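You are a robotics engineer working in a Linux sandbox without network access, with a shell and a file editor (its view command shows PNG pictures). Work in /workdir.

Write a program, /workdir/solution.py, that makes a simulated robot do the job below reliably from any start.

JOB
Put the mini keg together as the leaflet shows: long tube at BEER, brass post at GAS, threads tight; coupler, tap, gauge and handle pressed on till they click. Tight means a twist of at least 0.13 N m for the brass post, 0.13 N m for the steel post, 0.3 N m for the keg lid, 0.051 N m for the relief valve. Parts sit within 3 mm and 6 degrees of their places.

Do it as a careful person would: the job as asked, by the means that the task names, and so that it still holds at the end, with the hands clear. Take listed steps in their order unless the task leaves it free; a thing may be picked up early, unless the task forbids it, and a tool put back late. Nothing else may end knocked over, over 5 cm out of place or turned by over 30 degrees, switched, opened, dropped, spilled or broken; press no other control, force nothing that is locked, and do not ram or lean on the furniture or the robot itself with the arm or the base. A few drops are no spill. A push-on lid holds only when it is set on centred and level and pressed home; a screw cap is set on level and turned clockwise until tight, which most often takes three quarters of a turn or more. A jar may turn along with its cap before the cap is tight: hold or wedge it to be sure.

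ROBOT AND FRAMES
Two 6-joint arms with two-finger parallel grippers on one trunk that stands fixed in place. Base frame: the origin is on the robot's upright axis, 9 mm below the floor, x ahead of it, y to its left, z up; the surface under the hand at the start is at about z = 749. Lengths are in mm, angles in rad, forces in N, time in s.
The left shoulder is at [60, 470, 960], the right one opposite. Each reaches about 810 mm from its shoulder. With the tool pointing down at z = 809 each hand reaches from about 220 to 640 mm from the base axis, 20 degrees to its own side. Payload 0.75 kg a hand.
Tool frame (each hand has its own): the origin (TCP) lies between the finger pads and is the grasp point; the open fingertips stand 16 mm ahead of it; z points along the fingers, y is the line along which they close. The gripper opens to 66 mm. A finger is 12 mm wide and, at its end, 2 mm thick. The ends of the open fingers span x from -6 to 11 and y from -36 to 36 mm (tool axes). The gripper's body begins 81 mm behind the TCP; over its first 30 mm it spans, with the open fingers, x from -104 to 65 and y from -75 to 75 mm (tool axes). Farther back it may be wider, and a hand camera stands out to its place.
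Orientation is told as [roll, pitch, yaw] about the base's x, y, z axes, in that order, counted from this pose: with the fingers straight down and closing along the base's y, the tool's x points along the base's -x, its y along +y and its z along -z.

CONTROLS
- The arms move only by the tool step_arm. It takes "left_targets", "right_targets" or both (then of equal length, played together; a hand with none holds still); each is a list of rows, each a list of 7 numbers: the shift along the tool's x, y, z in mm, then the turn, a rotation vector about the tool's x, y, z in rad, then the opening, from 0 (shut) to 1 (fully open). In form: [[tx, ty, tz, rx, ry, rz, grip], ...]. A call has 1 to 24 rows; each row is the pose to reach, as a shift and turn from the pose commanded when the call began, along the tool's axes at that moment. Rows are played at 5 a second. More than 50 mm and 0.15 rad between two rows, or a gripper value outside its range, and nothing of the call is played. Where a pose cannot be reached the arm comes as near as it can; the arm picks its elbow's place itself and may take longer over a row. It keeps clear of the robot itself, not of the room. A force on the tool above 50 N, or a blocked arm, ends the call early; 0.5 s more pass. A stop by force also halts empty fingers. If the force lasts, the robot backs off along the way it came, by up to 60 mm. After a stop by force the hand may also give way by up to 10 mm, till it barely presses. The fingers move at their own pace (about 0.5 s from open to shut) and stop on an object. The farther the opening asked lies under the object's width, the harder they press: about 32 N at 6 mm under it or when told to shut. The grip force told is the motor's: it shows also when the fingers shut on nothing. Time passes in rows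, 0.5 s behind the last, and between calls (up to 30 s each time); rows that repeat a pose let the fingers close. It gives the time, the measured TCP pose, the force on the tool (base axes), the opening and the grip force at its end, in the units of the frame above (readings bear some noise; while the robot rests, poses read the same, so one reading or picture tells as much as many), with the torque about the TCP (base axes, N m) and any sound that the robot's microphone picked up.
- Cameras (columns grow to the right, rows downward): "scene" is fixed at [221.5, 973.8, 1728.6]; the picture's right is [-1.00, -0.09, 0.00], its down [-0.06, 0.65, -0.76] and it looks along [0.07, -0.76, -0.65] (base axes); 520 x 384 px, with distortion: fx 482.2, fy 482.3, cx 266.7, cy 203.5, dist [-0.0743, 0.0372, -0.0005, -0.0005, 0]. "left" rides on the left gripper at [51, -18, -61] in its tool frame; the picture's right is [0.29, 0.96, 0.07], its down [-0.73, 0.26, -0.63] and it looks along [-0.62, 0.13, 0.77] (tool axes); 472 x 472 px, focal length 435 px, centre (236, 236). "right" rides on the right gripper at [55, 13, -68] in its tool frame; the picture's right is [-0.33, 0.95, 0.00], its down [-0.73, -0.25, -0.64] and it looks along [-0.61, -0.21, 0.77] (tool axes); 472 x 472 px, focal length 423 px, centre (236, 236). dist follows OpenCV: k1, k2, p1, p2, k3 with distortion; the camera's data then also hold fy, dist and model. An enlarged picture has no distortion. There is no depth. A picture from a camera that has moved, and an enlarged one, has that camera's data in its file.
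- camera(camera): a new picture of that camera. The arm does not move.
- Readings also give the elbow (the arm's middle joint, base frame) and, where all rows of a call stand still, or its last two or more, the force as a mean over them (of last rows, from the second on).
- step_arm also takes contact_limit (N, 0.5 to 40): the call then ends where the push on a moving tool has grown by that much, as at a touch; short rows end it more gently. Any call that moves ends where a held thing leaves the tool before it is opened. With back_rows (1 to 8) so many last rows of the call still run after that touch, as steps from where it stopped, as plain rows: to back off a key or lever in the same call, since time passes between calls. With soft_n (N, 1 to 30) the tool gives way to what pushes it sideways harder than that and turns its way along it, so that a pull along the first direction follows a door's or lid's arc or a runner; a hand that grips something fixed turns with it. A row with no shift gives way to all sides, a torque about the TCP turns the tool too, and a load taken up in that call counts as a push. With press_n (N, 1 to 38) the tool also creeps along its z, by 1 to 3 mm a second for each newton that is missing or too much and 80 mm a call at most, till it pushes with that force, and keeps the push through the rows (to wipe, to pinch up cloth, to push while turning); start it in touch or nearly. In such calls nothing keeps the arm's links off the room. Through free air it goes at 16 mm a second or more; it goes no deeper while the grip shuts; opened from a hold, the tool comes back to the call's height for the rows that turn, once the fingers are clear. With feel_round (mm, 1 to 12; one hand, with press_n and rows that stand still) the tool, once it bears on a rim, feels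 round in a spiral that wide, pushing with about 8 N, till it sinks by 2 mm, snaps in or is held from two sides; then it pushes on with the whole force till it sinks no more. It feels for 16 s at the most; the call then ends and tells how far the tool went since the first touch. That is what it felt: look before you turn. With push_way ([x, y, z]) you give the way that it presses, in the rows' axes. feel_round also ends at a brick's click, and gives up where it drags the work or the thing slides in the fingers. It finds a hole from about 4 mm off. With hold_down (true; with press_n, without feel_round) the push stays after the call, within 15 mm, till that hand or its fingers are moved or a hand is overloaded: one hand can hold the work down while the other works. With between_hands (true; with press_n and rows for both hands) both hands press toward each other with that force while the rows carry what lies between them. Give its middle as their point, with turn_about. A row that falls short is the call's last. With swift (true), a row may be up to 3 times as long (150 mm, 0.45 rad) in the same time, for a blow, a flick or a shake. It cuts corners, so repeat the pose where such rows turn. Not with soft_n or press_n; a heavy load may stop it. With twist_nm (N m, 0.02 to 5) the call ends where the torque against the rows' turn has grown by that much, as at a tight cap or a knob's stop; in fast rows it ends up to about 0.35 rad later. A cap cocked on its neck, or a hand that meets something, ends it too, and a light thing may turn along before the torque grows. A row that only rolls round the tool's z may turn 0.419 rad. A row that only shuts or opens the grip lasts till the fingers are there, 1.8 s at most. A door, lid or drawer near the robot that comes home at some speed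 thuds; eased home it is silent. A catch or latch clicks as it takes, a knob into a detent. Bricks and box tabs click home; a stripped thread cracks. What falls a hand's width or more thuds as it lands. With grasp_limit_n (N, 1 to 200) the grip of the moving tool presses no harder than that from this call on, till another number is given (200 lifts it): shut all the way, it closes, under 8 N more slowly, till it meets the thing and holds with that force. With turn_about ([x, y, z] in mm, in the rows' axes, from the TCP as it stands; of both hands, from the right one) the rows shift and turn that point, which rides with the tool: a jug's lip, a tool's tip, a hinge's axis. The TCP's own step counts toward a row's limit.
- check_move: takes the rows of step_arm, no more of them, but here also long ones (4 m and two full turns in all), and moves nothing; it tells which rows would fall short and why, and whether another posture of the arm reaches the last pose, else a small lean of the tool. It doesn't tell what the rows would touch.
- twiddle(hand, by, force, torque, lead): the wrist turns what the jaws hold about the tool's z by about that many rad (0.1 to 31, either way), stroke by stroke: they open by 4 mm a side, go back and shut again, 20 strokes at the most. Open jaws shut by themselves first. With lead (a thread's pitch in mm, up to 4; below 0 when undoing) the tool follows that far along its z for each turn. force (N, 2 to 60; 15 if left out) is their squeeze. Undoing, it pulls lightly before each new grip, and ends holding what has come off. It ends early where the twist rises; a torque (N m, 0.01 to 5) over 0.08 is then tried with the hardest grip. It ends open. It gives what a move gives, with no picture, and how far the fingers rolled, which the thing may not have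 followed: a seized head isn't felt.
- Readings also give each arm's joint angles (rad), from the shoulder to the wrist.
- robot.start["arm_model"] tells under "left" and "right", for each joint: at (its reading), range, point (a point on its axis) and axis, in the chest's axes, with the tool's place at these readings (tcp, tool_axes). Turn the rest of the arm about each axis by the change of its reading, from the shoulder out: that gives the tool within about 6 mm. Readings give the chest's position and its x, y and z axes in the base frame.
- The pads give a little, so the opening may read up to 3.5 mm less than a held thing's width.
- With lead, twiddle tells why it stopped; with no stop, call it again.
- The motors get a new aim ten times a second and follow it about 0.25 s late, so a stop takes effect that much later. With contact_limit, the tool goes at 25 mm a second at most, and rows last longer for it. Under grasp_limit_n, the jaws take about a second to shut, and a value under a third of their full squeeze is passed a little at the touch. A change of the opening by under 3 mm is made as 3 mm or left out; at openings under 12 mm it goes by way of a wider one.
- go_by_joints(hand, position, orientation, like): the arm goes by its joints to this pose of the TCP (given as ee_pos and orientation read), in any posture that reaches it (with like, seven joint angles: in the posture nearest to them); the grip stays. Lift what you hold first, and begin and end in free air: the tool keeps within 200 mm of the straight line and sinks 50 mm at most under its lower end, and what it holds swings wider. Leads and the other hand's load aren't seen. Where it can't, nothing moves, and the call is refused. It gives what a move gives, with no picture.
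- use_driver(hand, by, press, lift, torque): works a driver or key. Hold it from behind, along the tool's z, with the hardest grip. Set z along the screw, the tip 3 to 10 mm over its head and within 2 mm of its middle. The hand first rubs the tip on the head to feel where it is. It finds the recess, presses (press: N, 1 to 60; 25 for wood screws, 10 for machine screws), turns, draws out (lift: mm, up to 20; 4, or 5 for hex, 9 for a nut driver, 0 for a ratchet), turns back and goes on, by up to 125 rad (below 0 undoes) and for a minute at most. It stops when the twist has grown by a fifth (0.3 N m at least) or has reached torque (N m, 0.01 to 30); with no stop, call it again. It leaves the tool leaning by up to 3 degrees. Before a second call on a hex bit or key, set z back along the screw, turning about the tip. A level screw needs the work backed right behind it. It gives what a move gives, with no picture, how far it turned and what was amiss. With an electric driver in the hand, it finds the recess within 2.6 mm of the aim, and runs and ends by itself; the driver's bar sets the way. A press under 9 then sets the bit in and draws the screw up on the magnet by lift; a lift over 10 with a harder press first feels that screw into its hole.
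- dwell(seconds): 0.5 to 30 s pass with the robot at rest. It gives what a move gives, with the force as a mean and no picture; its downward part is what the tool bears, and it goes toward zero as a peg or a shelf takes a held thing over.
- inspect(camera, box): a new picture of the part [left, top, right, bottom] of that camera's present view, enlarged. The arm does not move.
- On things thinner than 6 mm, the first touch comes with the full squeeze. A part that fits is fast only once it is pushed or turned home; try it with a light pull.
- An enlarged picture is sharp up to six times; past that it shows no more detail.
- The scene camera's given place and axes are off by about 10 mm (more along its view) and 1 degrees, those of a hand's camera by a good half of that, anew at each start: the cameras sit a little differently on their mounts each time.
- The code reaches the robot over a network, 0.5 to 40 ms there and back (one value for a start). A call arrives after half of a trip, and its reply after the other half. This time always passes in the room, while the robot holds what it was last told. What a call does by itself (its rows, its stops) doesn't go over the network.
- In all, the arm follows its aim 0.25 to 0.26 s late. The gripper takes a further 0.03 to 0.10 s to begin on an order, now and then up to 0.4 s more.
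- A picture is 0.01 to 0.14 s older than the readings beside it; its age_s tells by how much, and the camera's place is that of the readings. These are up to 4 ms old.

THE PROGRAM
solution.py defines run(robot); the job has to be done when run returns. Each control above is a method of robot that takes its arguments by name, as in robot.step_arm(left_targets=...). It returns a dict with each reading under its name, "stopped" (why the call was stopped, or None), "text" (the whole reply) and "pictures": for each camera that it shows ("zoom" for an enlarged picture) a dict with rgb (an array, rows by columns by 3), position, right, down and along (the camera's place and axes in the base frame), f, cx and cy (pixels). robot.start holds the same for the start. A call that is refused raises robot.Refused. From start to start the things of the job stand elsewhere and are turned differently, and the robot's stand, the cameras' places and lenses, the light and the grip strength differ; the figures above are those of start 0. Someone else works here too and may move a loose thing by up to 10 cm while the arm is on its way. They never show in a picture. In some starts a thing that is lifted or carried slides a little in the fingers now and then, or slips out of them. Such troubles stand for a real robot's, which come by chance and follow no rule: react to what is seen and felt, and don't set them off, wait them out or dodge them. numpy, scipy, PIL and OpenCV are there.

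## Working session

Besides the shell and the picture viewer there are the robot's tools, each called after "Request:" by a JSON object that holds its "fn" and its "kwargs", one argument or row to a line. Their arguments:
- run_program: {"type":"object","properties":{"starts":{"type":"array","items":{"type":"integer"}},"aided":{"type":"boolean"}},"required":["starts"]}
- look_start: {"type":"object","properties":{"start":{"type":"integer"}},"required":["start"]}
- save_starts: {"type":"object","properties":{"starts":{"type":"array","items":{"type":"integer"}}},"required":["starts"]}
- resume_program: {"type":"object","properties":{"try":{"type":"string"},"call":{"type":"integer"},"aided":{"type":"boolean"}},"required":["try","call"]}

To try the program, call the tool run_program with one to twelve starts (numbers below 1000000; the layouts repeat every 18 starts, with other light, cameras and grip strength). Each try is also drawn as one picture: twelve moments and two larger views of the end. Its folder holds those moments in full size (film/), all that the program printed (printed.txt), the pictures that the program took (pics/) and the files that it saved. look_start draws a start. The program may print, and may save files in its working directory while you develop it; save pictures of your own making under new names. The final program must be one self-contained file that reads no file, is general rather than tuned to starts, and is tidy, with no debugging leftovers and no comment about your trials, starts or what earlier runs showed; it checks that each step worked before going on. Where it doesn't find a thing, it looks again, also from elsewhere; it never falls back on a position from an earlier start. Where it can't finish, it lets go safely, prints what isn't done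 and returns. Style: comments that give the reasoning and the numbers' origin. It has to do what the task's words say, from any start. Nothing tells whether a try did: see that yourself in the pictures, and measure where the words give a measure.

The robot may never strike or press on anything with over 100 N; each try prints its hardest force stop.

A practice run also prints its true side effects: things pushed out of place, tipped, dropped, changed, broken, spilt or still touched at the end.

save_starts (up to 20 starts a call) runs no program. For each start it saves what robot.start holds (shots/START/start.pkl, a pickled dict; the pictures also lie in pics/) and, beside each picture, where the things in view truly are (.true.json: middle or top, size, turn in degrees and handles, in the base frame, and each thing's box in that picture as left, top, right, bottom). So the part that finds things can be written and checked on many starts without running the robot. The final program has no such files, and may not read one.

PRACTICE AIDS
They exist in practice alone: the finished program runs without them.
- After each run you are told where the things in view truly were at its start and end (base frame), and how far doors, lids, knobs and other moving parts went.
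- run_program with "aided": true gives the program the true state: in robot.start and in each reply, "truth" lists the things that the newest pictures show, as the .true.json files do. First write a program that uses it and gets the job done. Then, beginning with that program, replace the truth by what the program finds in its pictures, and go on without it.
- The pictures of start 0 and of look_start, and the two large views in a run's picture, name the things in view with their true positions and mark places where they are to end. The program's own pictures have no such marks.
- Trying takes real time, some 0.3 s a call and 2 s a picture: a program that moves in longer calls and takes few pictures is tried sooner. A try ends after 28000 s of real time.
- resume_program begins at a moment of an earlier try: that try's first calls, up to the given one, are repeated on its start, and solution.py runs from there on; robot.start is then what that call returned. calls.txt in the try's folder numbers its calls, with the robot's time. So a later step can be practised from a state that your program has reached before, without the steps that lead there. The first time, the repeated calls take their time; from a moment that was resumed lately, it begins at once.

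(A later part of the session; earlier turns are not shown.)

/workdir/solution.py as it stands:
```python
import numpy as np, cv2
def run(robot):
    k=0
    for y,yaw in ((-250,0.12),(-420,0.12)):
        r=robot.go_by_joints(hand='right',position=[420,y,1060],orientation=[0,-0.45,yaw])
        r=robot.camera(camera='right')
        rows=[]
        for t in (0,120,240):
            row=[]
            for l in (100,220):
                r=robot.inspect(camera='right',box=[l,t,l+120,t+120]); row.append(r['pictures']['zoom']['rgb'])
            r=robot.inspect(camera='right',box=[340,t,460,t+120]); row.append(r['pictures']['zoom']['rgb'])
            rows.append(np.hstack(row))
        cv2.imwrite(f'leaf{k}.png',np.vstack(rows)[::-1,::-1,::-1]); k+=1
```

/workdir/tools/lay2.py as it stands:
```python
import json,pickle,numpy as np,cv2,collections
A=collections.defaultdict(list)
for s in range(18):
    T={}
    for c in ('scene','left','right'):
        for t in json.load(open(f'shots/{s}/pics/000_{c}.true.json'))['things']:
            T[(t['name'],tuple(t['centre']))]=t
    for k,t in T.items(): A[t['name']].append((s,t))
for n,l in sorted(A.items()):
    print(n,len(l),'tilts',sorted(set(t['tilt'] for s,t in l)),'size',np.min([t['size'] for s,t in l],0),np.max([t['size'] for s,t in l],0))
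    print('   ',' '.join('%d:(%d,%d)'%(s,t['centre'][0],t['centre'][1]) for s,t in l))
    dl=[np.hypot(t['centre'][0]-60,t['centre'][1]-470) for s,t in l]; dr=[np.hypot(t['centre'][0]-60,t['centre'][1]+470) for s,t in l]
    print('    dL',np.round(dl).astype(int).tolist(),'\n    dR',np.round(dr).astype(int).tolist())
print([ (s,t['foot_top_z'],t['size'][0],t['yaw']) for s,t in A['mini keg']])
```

View /workdir/runs/004_start0/leaf0.png

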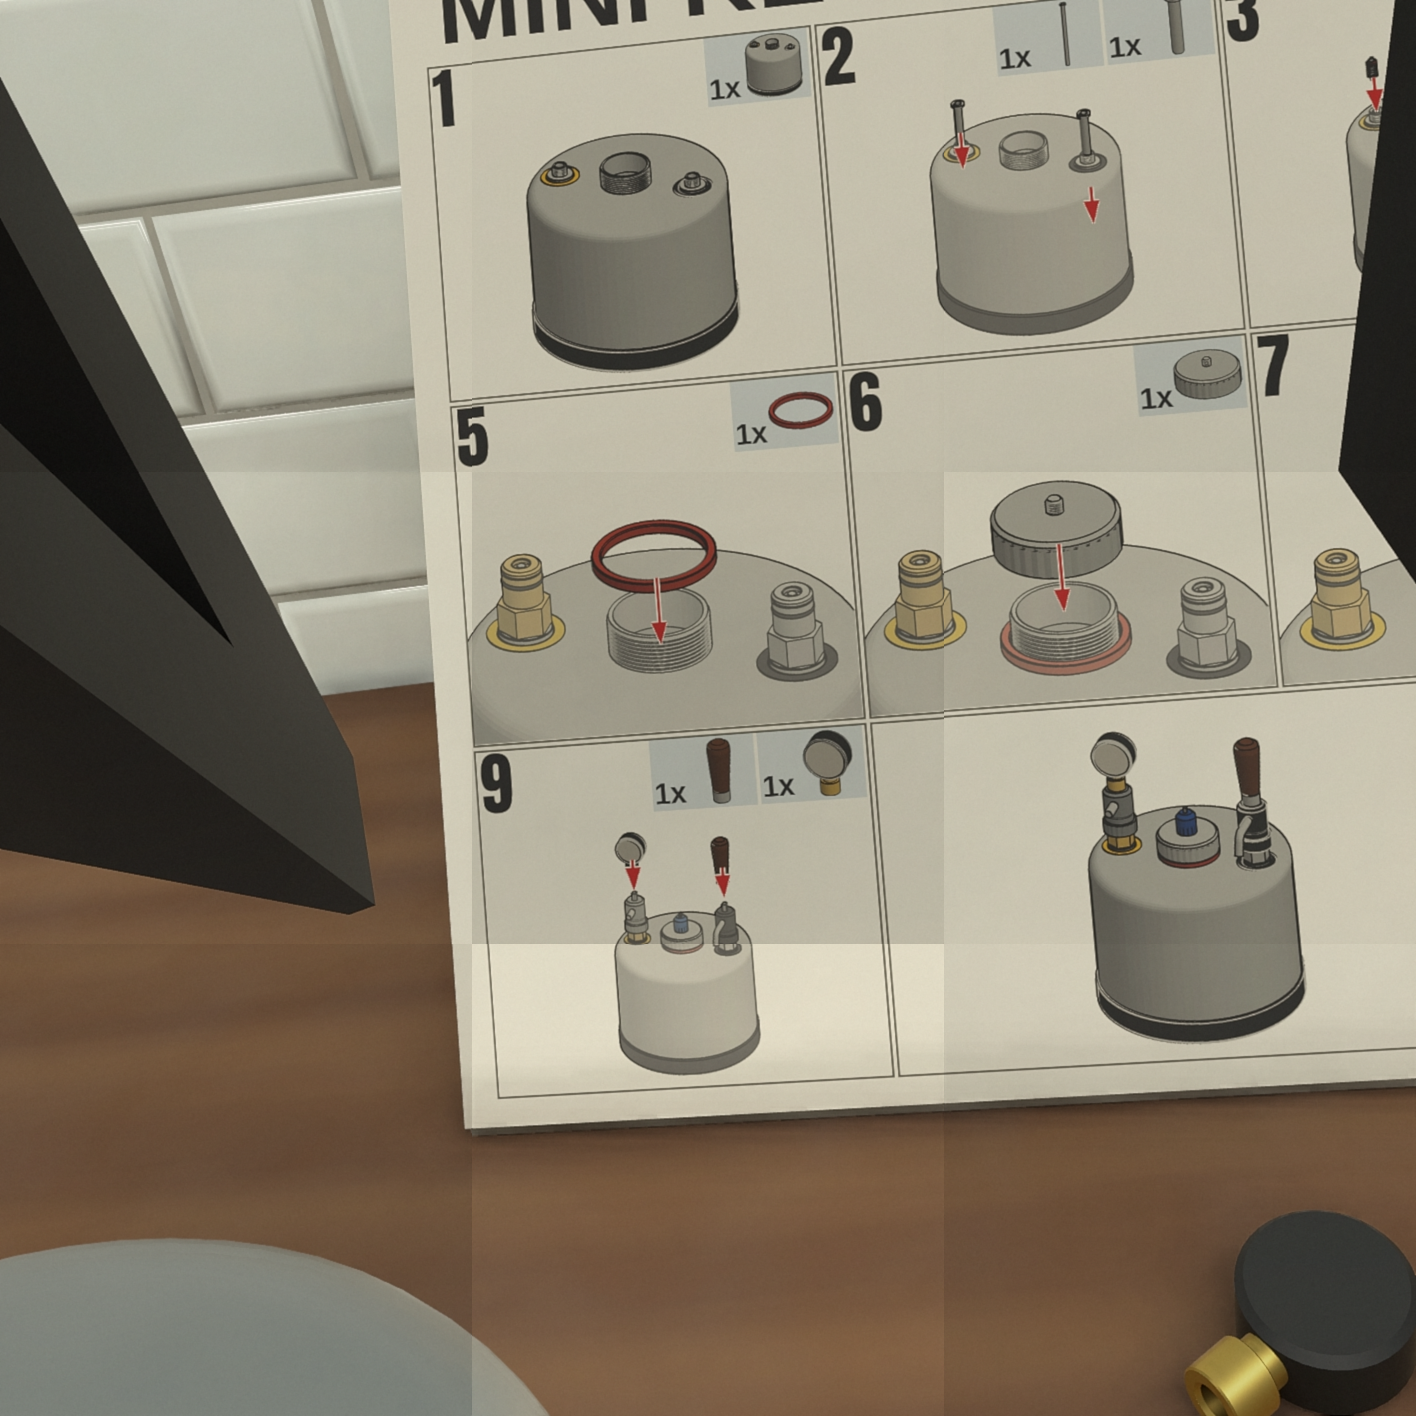

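View /workdir/runs/004_start0/leaf1.png

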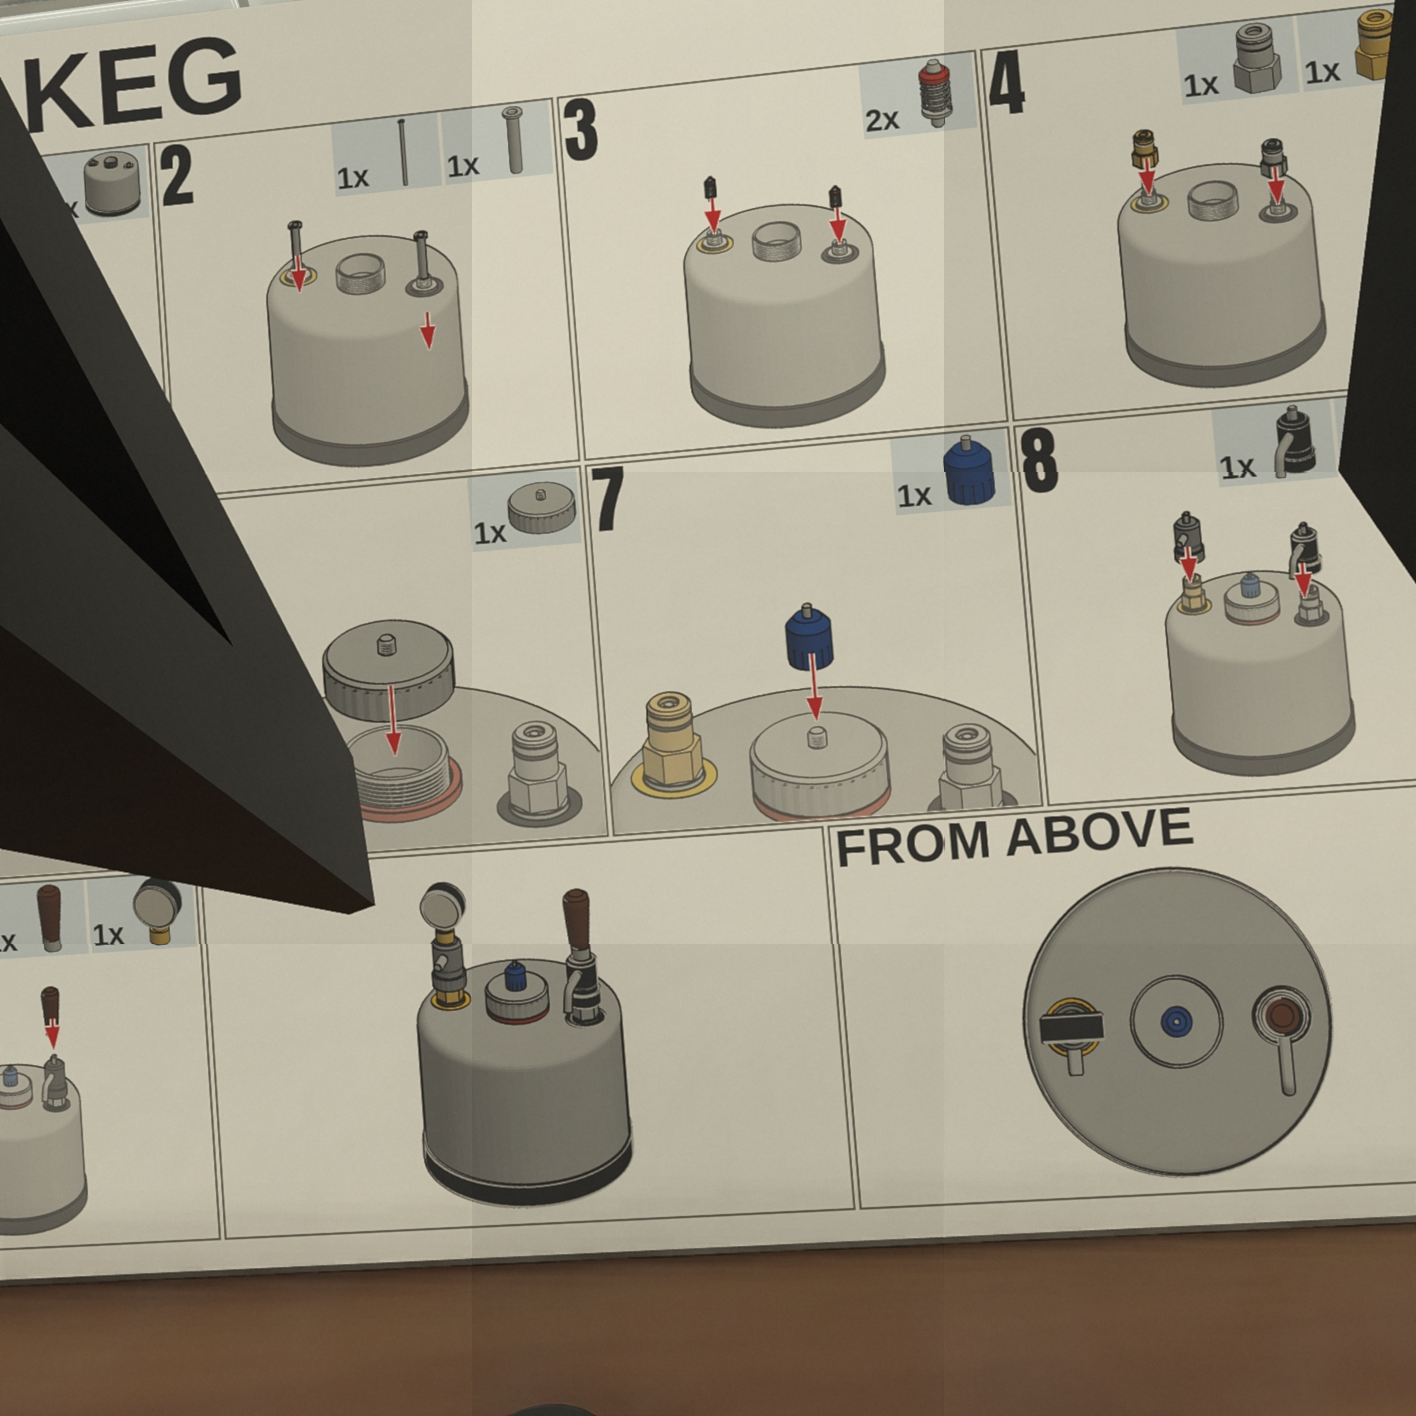

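```bash
cd /workdir; mkdir -p exp
cat > exp/lib0.py <<'E'
import numpy as np, cv2, pickle, time
from scipy.spatial.transform import Rotation as Rot
DOWN=np.diag([-1.,1,-1])
def rx(a): return Rot.from_rotvec([a,0,0]).as_matrix()
def ry(a): c,s=np.cos(a),np.sin(a); return np.array([[c,0,s],[0,1,0],[-s,0,c]])
def rz(a): c,s=np.cos(a),np.sin(a); return np.array([[c,-s,0],[s,c,0],[0,0,1.]])
def pose(R,p):
    T=np.eye(4); T[:3,:3]=R; T[:3,3]=p; return T
def inv(T): return pose(T[:3,:3].T,-T[:3,:3].T@T[:3,3])
def unit(v): v=np.asarray(v,float); return v/np.linalg.norm(v)
def rotvec(R): return Rot.from_matrix(R).as_rotvec()
def rot(v): return Rot.from_rotvec(v).as_matrix()
def wrap(a): return (a+np.pi)%(2*np.pi)-np.pi
SH={'left':np.array([60,470,960.]),'right':np.array([60,-470,960.])}
SG={'left':np.array([-1,1,1,-1,1,-1.]),'right':np.ones(6)}
L1,OFF,L2,L3=305.85,0.19595,300.,199.7
LO=np.array([-3.05,-1.81,0.25,-3.05,-1.83,-3.05]); HI=np.array([3.05,1.22,3.1,3.05,2.19,3.05])
def fk(side,q):
    A=rz(q[0]); e=SH[side]+A@ry(q[1]+OFF)[:,2]*L1
    B=A@ry(q[1]+q[2]); w=e+B[:,2]*L2
    R=B@rz(q[3])@ry(q[4])@rz(q[5])
    return pose(R,w+R[:,2]*L3)
def ik(side,T,near=None,limits=True):
    w=T[:3,3]-T[:3,2]*L3-SH[side]
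    q0=np.arctan2(w[1],w[0]); d=np.linalg.norm(w)
    c=(d*d-L1*L1-L2*L2)/(2*L1*L2)
    if c>0.999: return None
    b=np.arccos(c); a=np.arctan2(np.hypot(w[0],w[1]),w[2])-np.arctan2(L2*np.sin(b),L1+L2*c)
    q1=a-OFF; q2=b+OFF
    M=(rz(q0)@ry(q1+q2)).T@T[:3,:3]
    out=[]
    for s in (1,-1):
        q=np.array([q0,q1,q2,np.arctan2(s*M[1,2],s*M[0,2]),s*np.arccos(np.clip(M[2,2],-1,1)),np.arctan2(s*M[2,1],-s*M[2,0])])
        if not limits or (np.all(q>=LO) and np.all(q<=HI)): out.append(q)
    if not out: return None
    return min(out,key=lambda q:abs(q[3]) if near is None else np.abs(q-near).sum())
LOG=[]
class Bot:
    def __init__(s,robot):
        s.r=robot; s.last=robot.start; s.cmd={h:s.T(h) for h in SH}; s.grip={h:min(1,s.last[h+'_grip_width']/66) for h in SH}
        for h in SH:
            if s.last[h+'_grasp_force']>3: s.grip[h]=0
        s.truth=robot.start.get('truth'); s.X={}
    def T(s,h):
        return pose(Rot.from_euler('xyz',s.last[h+'_orientation']).as_matrix()@DOWN,s.last[h+'_ee_pos'])
    def q(s,h): return np.delete(s.last[h+'_joint angles'],2)*SG[h]
    def F(s,h): return np.array(s.last[h+'_contact_force'])
    def call(s,name,**k):
        r=getattr(s.r,name)(**k)
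        if 'clock' in r: s.last=r
        if 'truth' in r: s.truth=r['truth']
        LOG.append((name,k,r,{h:s.cmd[h].copy() for h in SH}))
        known=('stopped','text','clock','truth','pictures','taken')
        ex={a:b for a,b in r.items() if a not in known and not a.startswith(('left_','right_','chest')) and 'joints allow' not in a}
        if r['stopped'] or (ex and name!='inspect'): print('   #%d'%len(LOG),name,r['stopped'],ex)
        return r
    def go(s,h,T,q=None):
        k={}
        if q is None: q=ik(h,T)
        if q is not None: k['like']=np.insert(q*SG[h],2,0).tolist()
        s.cmd[h]=T.copy()
        return s.call('go_by_joints',hand=h,position=T[:3,3].tolist(),orientation=Rot.from_matrix(T[:3,:3]@DOWN).as_euler('xyz').tolist(),**k)
    def play(s,h,Ts,grip=None,**k):
        if grip is not None: s.grip[h]=grip
        for i in range(0,len(Ts),24):
            I=inv(s.cmd[h]); rows=[]
            for T in Ts[i:i+24]:
                D=I@T; rows.append([*D[:3,3].tolist(),*rotvec(D[:3,:3]).tolist(),float(s.grip[h])])
            s.cmd[h]=Ts[i:i+24][-1].copy()
            r=s.call('step_arm',**{h+'_targets':rows},**k)
            if r['stopped']: break
        return r
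    def line(s,h,T,step=25,hold=0,astep=0.12,**k):
        A=s.cmd[h]; d=T[:3,3]-A[:3,3]; w=rotvec(T[:3,:3]@A[:3,:3].T)
        n=int(max(1,np.ceil(np.linalg.norm(d)/step),np.ceil(np.linalg.norm(w)/astep)))
        return s.play(h,[pose(rot(w*t)@A[:3,:3],A[:3,3]+d*t) for t in np.arange(1,n+1)/n]+[T]*hold,**k)
    def shift(s,h,d,**k):
        T=s.cmd[h].copy(); T[:3,3]+=d; return s.line(h,T,**k)
    def cam(s,h,box=None):
        if box is None: p=s.call('camera',camera=h)['pictures'][h]
        else: p=s.call('inspect',camera=h,box=[int(b) for b in box])['pictures']['zoom']
        if h in SH and h not in s.X: s.X[h]=inv(s.T(h))@campose(p)
        return p
    def thing(s,name): return [t for t in s.truth if t['name']==name]
def campose(p):
    R=np.array([p['right'],p['down'],p['along']]).T
    u,_,v=np.linalg.svd(R); return pose(u@v,p['position'])
def run(robot):
    b=Bot(robot)
    for h in SH:
        if h in robot.start['pictures']: b.X[h]=inv(b.T(h))@campose(robot.start['pictures'][h])
    np.set_printoptions(precision=3,suppress=True,linewidth=200)
    try: main(b)
    finally: pickle.dump((robot.start,LOG),open('log.pkl','wb'))
E
cat > exp/e1.py <<'E'
def view(b,h,p,dist,yaw=0,tilt=0.):
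    """camera axis through p; tool yaw relative to radial; tilt>0 leans the tip outward"""
    az=np.arctan2(*(p-SH[h])[1::-1])
    R=rz(az)@ry(-tilt)@rz(yaw)@DOWN
    X=b.X[h]; pt=X[:3,3]+X[:3,2]*dist
    return pose(R,p-R@pt)
def main(b):
    P={}
    for t in b.truth: P.setdefault(t['name'],np.array(t['centre']))
    t0=time.time()
    for h,names in (('right',['beer tap','tap handle','lid seal','gas coupler','pressure gauge']),('left',['keg lid','brass post','steel post','relief valve','poppet','short gas tube'])):
        for n in names:
            T=view(b,h,P[n],330,0,-0.1)
            b.go(h,T)
            b.cam(h)
            for t in b.thing(n):
                if 'box' in t or 'boxes' in t: print(t)
            b.cam(h,[236-60,236-60,236+60,236+60])
        if h=='right':
            k=P['mini keg']+[0,0,80]
            for tl in (0,0.5):
                b.go(h,view(b,h,k,230,0,tl)); b.cam(h); b.cam(h,[118,118,354,354])
            b.go(h,pose(DOWN,[300,-450,1050]))
    print(time.time()-t0)
E
cat exp/lib0.py exp/e1.py > solution.py
```

```text
(no output)
```

Request:
{"fn": "run_program", "kwargs": {
  "starts": [0],
  "aided": true
}}

```text
start 0: the program crashed; ended at 18 s after 38 calls; force stops 0; side effects: none; picture: runs/005_start0/film.png
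truly, at the start (base frame, mm): mini keg middle [440.0, -117.0, 830.0], turned -115.0 degrees; short gas tube middle [617.0, 46.0, 772.0], turned -85.0 degrees; poppet middle [507.0, 101.0, 785.0], turned 74.0 degrees; long dip tube middle [471.0, 200.0, 825.0], turned -150.0 degrees; poppet middle [525.0, 52.0, 785.0], turned 25.0 degrees; lid seal middle [447.0, -370.0, 769.0], turned -97.0 degrees; brass post middle [279.0, 132.0, 760.0], turned -163.0 degrees; gas coupler middle [519.0, -444.0, 761.0], turned 103.0 degrees; steel post middle [264.0, 30.0, 760.0], turned 171.0 degrees; beer tap middle [270.0, -129.0, 759.0], turned 132.0 degrees; keg lid middle [285.0, 212.0, 761.0], turned 82.0 degrees; relief valve middle [448.0, 286.0, 758.0], turned -124.0 degrees; pressure gauge middle [558.0, -328.0, 758.0], turned 26.0 degrees; tap handle middle [384.0, -333.0, 759.0], turned 155.0 degrees; tube rack middle [499.0, 124.0, 764.0], turned -70.0 degrees; drying board middle [438.0, -436.0, 759.0], turned -97.0 degrees
truly, at the end (base frame, mm): mini keg middle [440.0, -117.0, 830.0], turned -115.0 degrees; short gas tube middle [617.0, 46.0, 772.0], turned -85.0 degrees; poppet middle [507.0, 101.0, 785.0], turned 74.0 degrees; long dip tube middle [471.0, 200.0, 825.0], turned -150.0 degrees; poppet middle [525.0, 52.0, 785.0], turned 25.0 degrees; lid seal middle [447.0, -370.0, 769.0], turned -97.0 degrees; brass post middle [279.0, 132.0, 760.0], turned -163.0 degrees; gas coupler middle [519.0, -444.0, 761.0], turned 103.0 degrees; steel post middle [264.0, 30.0, 760.0], turned 171.0 degrees; beer tap middle [270.0, -129.0, 759.0], turned 132.0 degrees; keg lid middle [285.0, 212.0, 761.0], turned 82.0 degrees; relief valve middle [448.0, 286.0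, 758.0], turned -124.0 degrees; tap handle middle [384.0, -333.0, 759.0], turned 155.0 degrees; tube rack middle [499.0, 124.0, 764.0], turned -70.0 degrees; drying board middle [438.0, -436.0, 759.0], turned -97.0 degrees
Traceback (most recent call last):
  File "solution.py", line 93, in run
    try: main(b)
         ~~~~^^^
  File "solution.py", line 108, in main
    b.go(h,T)
    ~~~~^^^^^
  File "solution.py", line 62, in go
    return s.call('go_by_joints',hand=h,position=T[:3,3].tolist(),orientation=Rot.from_matrix(T[:3,:3]@DOWN).as_euler('xyz').tolist(),**k)
           ~~~~~~^^^^^^^^^^^^^^^^^^^^^^^^^^^^^^^^^^^^^^^^^^^^^^^^^^^^^^^^^^^^^^^^^^^^^^^^^^^^^^^^^^^^^^^^^^^^^^^^^^^^^^^^^^^^^^^^^^^^^^^^^
  File "solution.py", line 49, in call
    r=getattr(s.r,name)(**k)
Refused: it found no way there; nothing moved
```

```bash
cd /workdir; cat > tools/mt.py <<'E'
#!/usr/bin/env python3
"""mt.py RUN cols size pattern-or-numbers... -> /tmp/m.png (turned upright)"""
import sys,glob,cv2,numpy as np,os
run=sorted(glob.glob('/workdir/runs/%s_*'%sys.argv[1].zfill(3)))[0]; cols=int(sys.argv[2]); sz=int(sys.argv[3])
fs=[]
allf=sorted(glob.glob(run+'/pics/*.png'),key=lambda f:int(os.path.basename(f).split('_')[0]))
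for a in sys.argv[4:]:
    if a.startswith('last'): fs+=allf[-int(a[4:]):]
    elif '-' in a:
        lo,hi=map(int,a.split('-')); fs+=[f for f in allf if lo<=int(os.path.basename(f).split('_')[0])<=hi]
    elif a.isdigit(): fs+=[f for f in allf if int(os.path.basename(f).split('_')[0])==int(a)]
    else: fs+=[f for f in allf if a in os.path.basename(f)]
ims=[]
for f in fs:
    i=cv2.imread(f)
    if 'scene' not in f and i.shape[0]==i.shape[1]: i=i[::-1,::-1]
    i=cv2.resize(i,(sz,sz),interpolation=cv2.INTER_AREA); cv2.putText(i,os.path.basename(f)[:-4],(3,14),0,0.5,(0,255,255),1); ims.append(i)
while len(ims)%cols: ims.append(np.zeros_like(ims[0]))
cv2.imwrite('/tmp/m.png',np.vstack([np.hstack(ims[r:r+cols]) for r in range(0,len(ims),cols)]))
print(len(fs))
E
chmod +x tools/mt.py; tools/mt.py 5 4 400 zoom; cat runs/005_start0/printed.txt | head
```

```text
12
Traceback (most recent call last):
  File "solution.py", line 93, in run
    try: main(b)
         ~~~~^^^
  File "solution.py", line 108, in main
    b.go(h,T)
```

View /tmp/m.png

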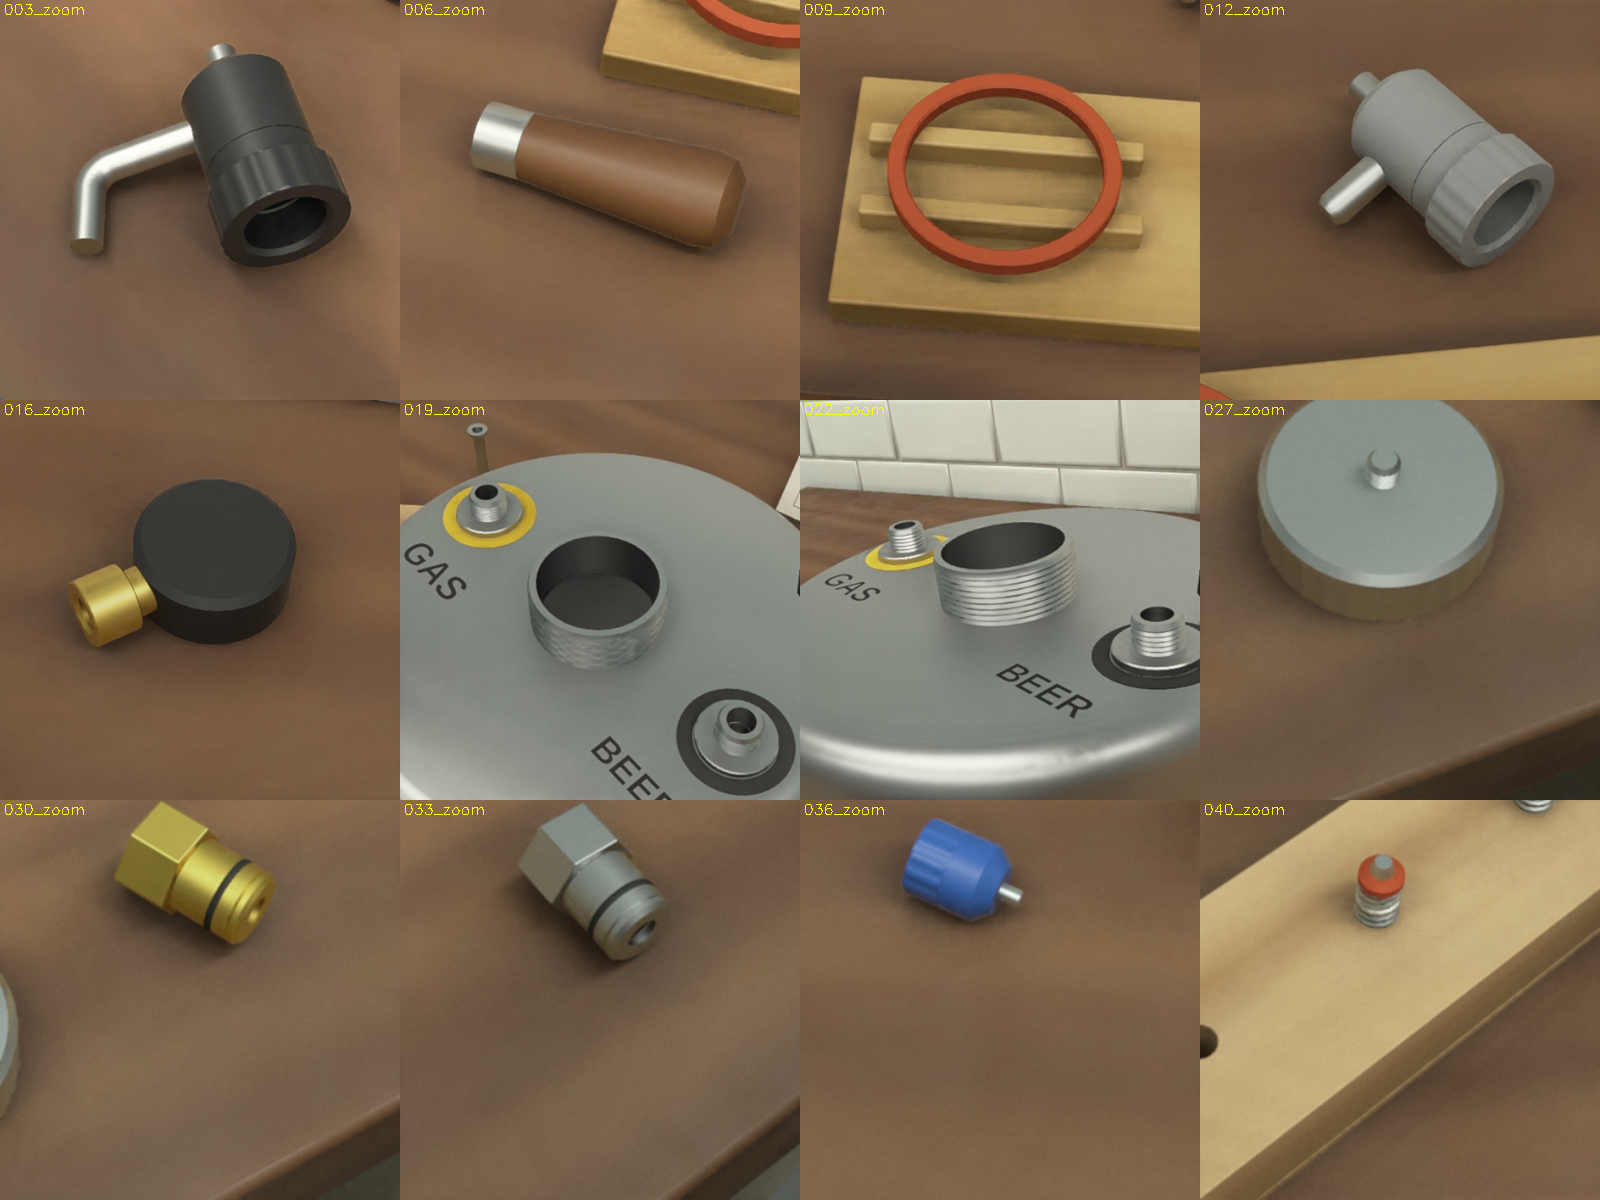

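```bash
cd /workdir; tools/mt.py 5 4 380 2 5 15 18 21 26 32 39; cat runs/005_start0/calls.txt | tr '\n' ';'
cat > /tmp/a.py <<'E'
exec(open('/workdir/exp/lib0.py').read())
np.set_printoptions(precision=3,suppress=True,linewidth=200)
st,L=pickle.load(open('/workdir/runs/005_start0/log.pkl','rb'))
for n,k,r,cmd in L:
    if n=='go_by_joints':
        h=k['hand']; q=np.delete(r[h+'_joint angles'],2)*SG[h]
        T=pose(Rot.from_euler('xyz',r[h+'_orientation']).as_matrix()@DOWN,r[h+'_ee_pos'])
        D=inv(fk(h,q))@T
        print(h,'fkerr',D[:3,3].round(1),rotvec(D[:3,:3]),'q',q,'q-qc',q-ik(h,cmd[h],q),'dp',(T-cmd[h])[:3,3].round(1))
E
python3 /tmp/a.py
```

```text
8
1 1.6 s go_by_joints;2 1.6 s camera;3 1.6 s inspect;4 3.0 s go_by_joints;5 3.0 s camera;6 3.0 s inspect;7 3.9 s go_by_joints;8 3.9 s camera;9 3.9 s inspect;10 4.9 s go_by_joints;11 4.9 s camera;12 4.9 s inspect;13 5.9 s go_by_joints;14 5.9 s camera;15 5.9 s inspect;16 7.0 s go_by_joints;17 7.0 s camera;18 7.1 s inspect;19 8.8 s go_by_joints;20 8.8 s camera;21 8.8 s inspect;22 10.5 s go_by_joints;23 12.5 s go_by_joints;24 12.5 s camera;25 12.5 s inspect;26 13.5 s go_by_joints;27 13.5 s camera;28 13.5 s inspect;29 14.5 s go_by_joints;30 14.5 s camera;31 14.5 s inspect;32 16.0 s go_by_joints;33 16.0 s camera;34 16.0 s inspect;35 17.6 s go_by_joints;36 17.6 s camera;37 17.6 s inspect;right fkerr [-0.1 -0.5 -0. ] [-0.001 -0.001  0.001] q [ 1.192 -0.099  2.063  0.016  1.312  0.176] q-qc [-0.003  0.034 -0.008 -0.002  0.009  0.006] dp [ 1.6 -0.2 -7.5]
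right fkerr [ 0.2 -0.1  0.3] [0.001 0.    0.002] q [ 0.614 -0.264  2.222  0.021  1.304  0.197] q-qc [ 0.004  0.027 -0.003 -0.001 -0.001 -0.006] dp [ 0.3  1.2 -5.7]
right fkerr [0.  0.  0.4] [0.001 0.001 0.002] q [ 0.435 -0.152  2.066  0.019  1.333  0.173] q-qc [ 0.006 -0.005  0.016  0.001 -0.004  0.002] dp [-4.4 -0.  -3.4]
right fkerr [ 0.2 -0.1  0.4] [-0.    -0.001  0.001] q [0.211 0.044 1.869 0.014 1.335 0.145] q-qc [ 0.008 -0.004  0.017 -0.001 -0.005  0.002] dp [-4.5  1.3 -3.6]
right fkerr [ 0.  -0.  -0.4] [ 0.001 -0.002  0.002] q [0.401 0.229 1.634 0.012 1.388 0.127] q-qc [-0.003 -0.002  0.018 -0.001 -0.006  0.003] dp [-3.1 -2.8 -4. ]
right fkerr [0.1 0.2 0.5] [-0.001 -0.     0.002] q [0.819 0.265 1.372 0.    1.515 0.075] q-qc [-0.003  0.001  0.016  0.    -0.007  0.001] dp [-0.6 -2.3 -5.7]
right fkerr [-0.4 -0.2 -0.2] [-0.    -0.001  0.001] q [ 0.855 -0.08   2.105 -0.082  0.665  0.161] q-qc [-0.001  0.035 -0.007  0.003  0.016 -0.002] dp [  0.   -0.8 -12.5]
right fkerr [-0.2  0.3  0.1] [-0.001 -0.001  0.002] q [ 0.086 -0.365  2.009 -0.002  1.532  0.082] q-qc [ 0.003  0.025  0.013 -0.002 -0.004 -0.001] dp [  0.2   0.6 -10.1]
left fkerr [-0.2 -0.   0. ] [ 0.  0. -0.] q [-0.967 -0.356  2.269 -0.009  1.351 -0.119] q-qc [-0.001  0.023 -0.004  0.002  0.003 -0.01 ] dp [ 0.6 -0.5 -4. ]
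left fkerr [-0.   0.1  0.4] [-0.001 -0.001 -0.002] q [-1.082 -0.182  2.108 -0.009  1.33  -0.091] q-qc [ 0.003 -0.007  0.018  0.     0.003 -0.005] dp [-2.3  6.  -3.3]
left fkerr [ 0.1 -0.1  0.2] [ 0.001  0.001 -0.001] q [-1.203  0.082  1.806 -0.005  1.363 -0.07 ] q-qc [ 0.003 -0.002  0.017  0.002 -0.005 -0.003] dp [-0.2  4.1 -4.2]
left fkerr [ 0.2  0.2 -0. ] [ 0.001 -0.     0.001] q [-0.529 -0.054  1.997 -0.005  1.332 -0.079] q-qc [-0.005  0.033 -0.006  0.003  0.006 -0.   ] dp [-0.  -0.7 -8.2]
left fkerr [-0.   0.3 -0.8] [-0.001 -0.003 -0.003] q [-0.742  0.379  1.304 -0.009  1.571 -0.054] q-qc [ 0.003 -0.001  0.023 -0.004 -0.01   0.001] dp [-1.8  2.9 -5.6]
```

View /tmp/m.png

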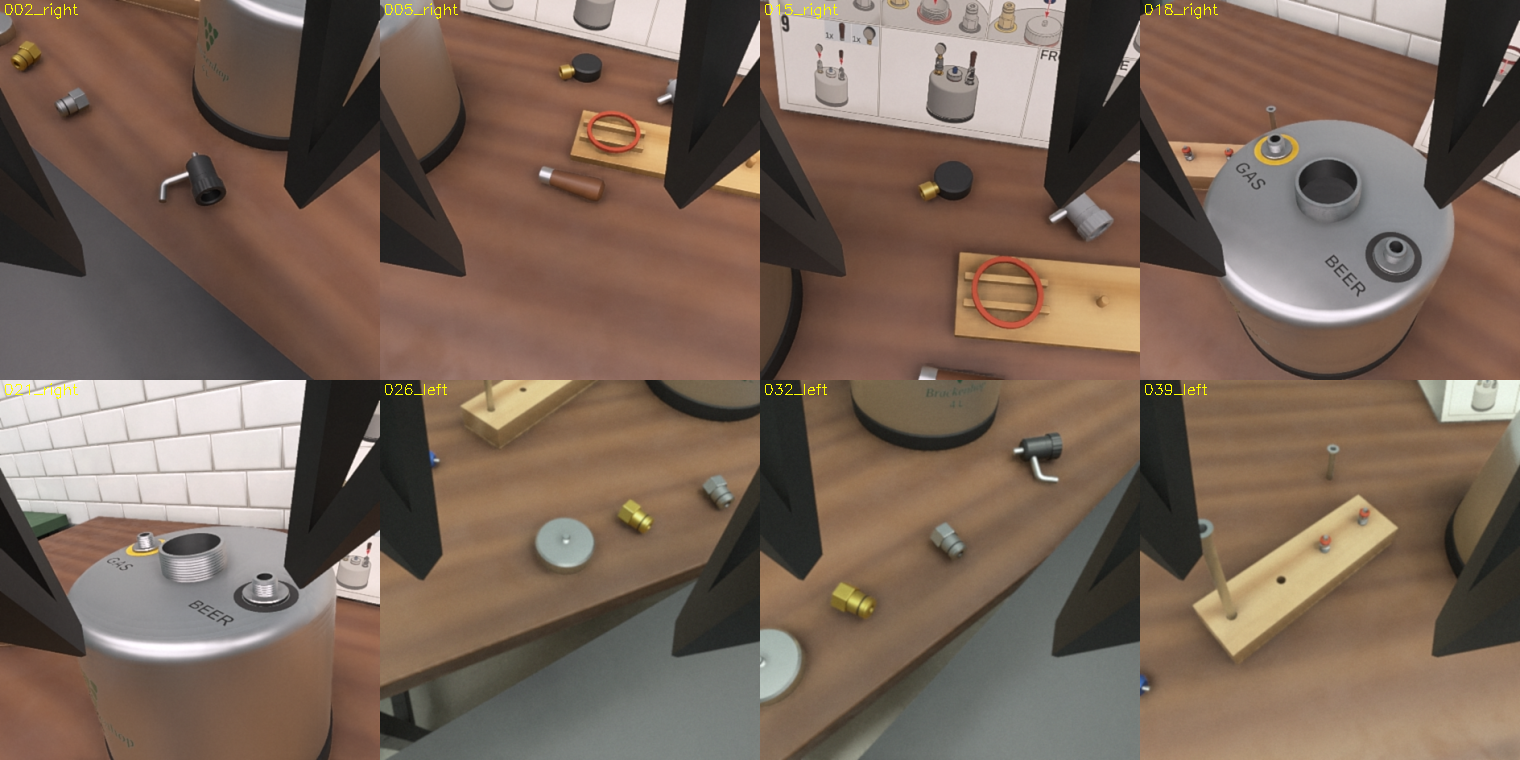

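```bash
cd /workdir; cat > exp/e2.py <<'E'
def main(b):
    h='right'
    T=pose(rz(0.45)@DOWN,[450,-280,960])
    b.go(h,T); q=ik(h,T)
    S=[0.002,0.004,0.004,0.004,0.004,0.006]
    for j in range(6):
        for i,s in enumerate([1]*14+[-1]*20+[1]*6):
            q[j]+=s*S[j]
            b.play(h,[fk(h,q)])
            if i>=7: b.cam(h)
    b.call('dwell',seconds=10); b.cam(h)
E
cat exp/lib0.py exp/e2.py > solution.py
```

```text
(no output)
```

Request:
{"fn": "run_program", "kwargs": {
  "starts": [0],
  "aided": true
}}

```text
start 0: the program ran to its end; ended at 185 s after 441 calls; force stops 0; side effects: none; picture: runs/006_start0/film.png
truly, at the start (base frame, mm): mini keg middle [440.0, -117.0, 830.0], turned -115.0 degrees; short gas tube middle [617.0, 46.0, 772.0], turned -85.0 degrees; poppet middle [507.0, 101.0, 785.0], turned 74.0 degrees; long dip tube middle [471.0, 200.0, 825.0], turned -150.0 degrees; poppet middle [525.0, 52.0, 785.0], turned 25.0 degrees; lid seal middle [447.0, -370.0, 769.0], turned -97.0 degrees; brass post middle [279.0, 132.0, 760.0], turned -163.0 degrees; gas coupler middle [519.0, -444.0, 761.0], turned 103.0 degrees; steel post middle [264.0, 30.0, 760.0], turned 171.0 degrees; beer tap middle [270.0, -129.0, 759.0], turned 132.0 degrees; keg lid middle [285.0, 212.0, 761.0], turned 82.0 degrees; relief valve middle [448.0, 286.0, 758.0], turned -124.0 degrees; pressure gauge middle [558.0, -328.0, 758.0], turned 26.0 degrees; tap handle middle [384.0, -333.0, 759.0], turned 155.0 degrees; tube rack middle [499.0, 124.0, 764.0], turned -70.0 degrees; drying board middle [438.0, -436.0, 759.0], turned -97.0 degrees
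truly, at the end (base frame, mm): mini keg middle [440.0, -117.0, 830.0], turned -115.0 degrees; short gas tube middle [617.0, 46.0, 772.0], turned -85.0 degrees; poppet middle [507.0, 101.0, 785.0], turned 74.0 degrees; long dip tube middle [471.0, 200.0, 825.0], turned -150.0 degrees; poppet middle [525.0, 52.0, 785.0], turned 25.0 degrees; lid seal middle [447.0, -370.0, 769.0], turned -97.0 degrees; brass post middle [279.0, 132.0, 760.0], turned -163.0 degrees; gas coupler middle [519.0, -444.0, 761.0], turned 103.0 degrees; steel post middle [264.0, 30.0, 760.0], turned 171.0 degrees; beer tap middle [270.0, -129.0, 759.0], turned 132.0 degrees; keg lid middle [285.0, 212.0, 761.0], turned 82.0 degrees; relief valve middle [448.0, 286.0, 758.0], turned -124.0 degrees; pressure gauge middle [558.0, -328.0, 758.0], turned 26.0 degrees; drying board middle [438.0, -436.0, 759.0], turned -97.0 degrees; mini keg leaflet middle [718.0, -380.0, 887.0], turned -102.0 degrees; tube rack middle [499.0, 124.0, 764.0], turned -70.0 degrees
```

```bash
cd /workdir; python3 -c "import matplotlib" ; python3 -c "import torch"; python3 -c "import sklearn"; which gcc g++ cc
cat > tools/pl.py <<'E'
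import numpy as np, cv2
COL=[(200,0,0),(0,0,220),(0,150,0),(0,140,220),(160,0,160),(90,90,90)]
def panel(series,title='',w=500,h=300,line=True):
    im=np.full((h,w,3),255,np.uint8)
    X=np.concatenate([np.asarray(s[0],float) for s in series]);Y=np.concatenate([np.asarray(s[1],float) for s in series])
    x0,x1,y0,y1=X.min(),X.max()+1e-9,Y.min(),Y.max()+1e-9
    f=lambda x,y:(int(50+(x-x0)/(x1-x0)*(w-60)),int(h-20-(y-y0)/(y1-y0)*(h-40)))
    for t in np.linspace(0,1,5):
        y=y0+t*(y1-y0); cv2.line(im,f(x0,y),f(x1,y),(225,)*3); cv2.putText(im,'%.3g'%y,(0,f(x0,y)[1]),0,0.35,(0,0,0))
        x=x0+t*(x1-x0); cv2.line(im,f(x,y0),f(x,y1),(225,)*3); cv2.putText(im,'%.3g'%x,(f(x,y0)[0]-15,h-4),0,0.35,(0,0,0))
    for s,c in zip(series,COL):
        P=[f(x,y) for x,y in zip(*s)]
        for p in P: cv2.circle(im,p,2,c,-1)
        if line:
            for a,b in zip(P,P[1:]): cv2.line(im,a,b,c)
    cv2.putText(im,title,(60,12),0,0.45,(0,0,0)); return im
def grid(ims,cols,path='/tmp/m.png'):
    ims=list(ims)
    while len(ims)%cols: ims.append(np.zeros_like(ims[0]))
    cv2.imwrite(path,np.vstack([np.hstack(ims[r:r+cols]) for r in range(0,len(ims),cols)]))
E
cat > /tmp/a.py <<'E'
exec(open('/workdir/exp/lib0.py').read()); exec(open('/workdir/tools/pl.py').read())
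np.set_printoptions(precision=3,suppress=True,linewidth=200)
st,L=pickle.load(open('/workdir/runs/006_start0/log.pkl','rb'))
h='right'; rows=[]; X=None
G=np.array([558,-328,760.])
def proj(C,p,P):
    c=inv(C)[:3]@np.append(P,1); return c[:2]/c[2]*p['f']+236
tm=None
for n,k,r,cmd in L:
    if n in('step_arm','dwell'):
        q=np.delete(r[h+'_joint angles'],2)*SG[h]
        T=pose(Rot.from_euler('xyz',r[h+'_orientation']).as_matrix()@DOWN,r[h+'_ee_pos'])
        rows.append([ik(h,cmd[h],q),q,ik(h,T,q),None,T,r[h+'_contact_force']])
    if n=='camera':
        p=r['pictures'][h]; g=cv2.cvtColor(p['rgb'],cv2.COLOR_RGB2GRAY)
        if X is None:
            X=inv(T)@campose(p); u=proj(campose(p),p,G); g0=g
            m=np.zeros_like(g); cv2.circle(m,(int(u[0]),int(u[1])),60,255,-1)
            pts=cv2.goodFeaturesToTrack(g,10,0.05,5,mask=m)
        p1,_,_=cv2.calcOpticalFlowPyrLK(g0,g,pts,None,winSize=(31,31))
        rows[-1][3]=np.median((p1-pts)[:,0],0)
ims=[]
for j in range(6):
    R=rows[j*40:j*40+40]; q0=R[7][2]; e=np.eye(6)[j]*1e-3
    J=(proj(fk(h,q0+e)@X,p,G)-proj(fk(h,q0)@X,p,G))/1e-3
    c=[1e3*(r[0][j]-q0[j]) for r in R]
    ims.append(panel([(c,[1e3*(r[2][j]-q0[j]) for r in R]),(c[7:],[1e3*(r[3]-R[7][3])@J/(J@J) for r in R[7:]])],'joint %d blue read, red seen'%j))
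grid(ims,3)
print(np.array([r[2] for r in rows[40:80]])[:,1]*1e3)
print(np.array([r[2] for r in rows[0:40]])[:,0]*1e3)
print(rows[-2][2:4],rows[-1][2:4])
E
python3 /tmp/a.py
```

```text
[295.586 297.568 303.534 311.485 311.485 314.164 315.422 321.039 326.173 331.791 332.813 338.354 343.191 347.733 347.833 347.312 347.312 347.213 347.213 347.602 347.627 347.627 347.203 347.103
 340.501 340.347 335.658 333.348 327.033 326.847 320.081 316.927 310.854 310.767 309.299 310.026 309.986 307.543 307.543 307.543]
[455.79  456.304 456.825 461.35  463.617 467.011 469.172 471.552 471.757 474.861 474.861 477.545 480.238 482.198 482.402 481.374 480.018 477.768 474.989 470.872 468.39  466.643 464.792 463.882
 463.413 461.043 458.051 455.279 454.069 450.718 448.751 446.389 445.056 443.476 443.465 443.542 443.564 447.191 448.636 450.691]
[array([0.453, 0.309, 1.528, 0.   , 1.328, 0.003]), array([11.4  ,  8.316], dtype=float32)] [array([0.453, 0.309, 1.528, 0.   , 1.329, 0.003]), array([11.563,  8.279], dtype=float32)]Traceback (most recent call last):
  File "<string>", line 1, in <module>
    import matplotlib
ModuleNotFoundError: No module named 'matplotlib'
Traceback (most recent call last):
  File "<string>", line 1, in <module>
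    import torch
ModuleNotFoundError: No module named 'torch'
Traceback (most recent call last):
  File "<string>", line 1, in <module>
    import sklearn
ModuleNotFoundError: No module named 'sklearn'
which: no gcc in (/usr/local/sbin:/usr/local/bin:/usr/sbin:/usr/bin:/sbin:/bin)
which: no g++ in (/usr/local/sbin:/usr/local/bin:/usr/sbin:/usr/bin:/sbin:/bin)
which: no cc in (/usr/local/sbin:/usr/local/bin:/usr/sbin:/usr/bin:/sbin:/bin)
```

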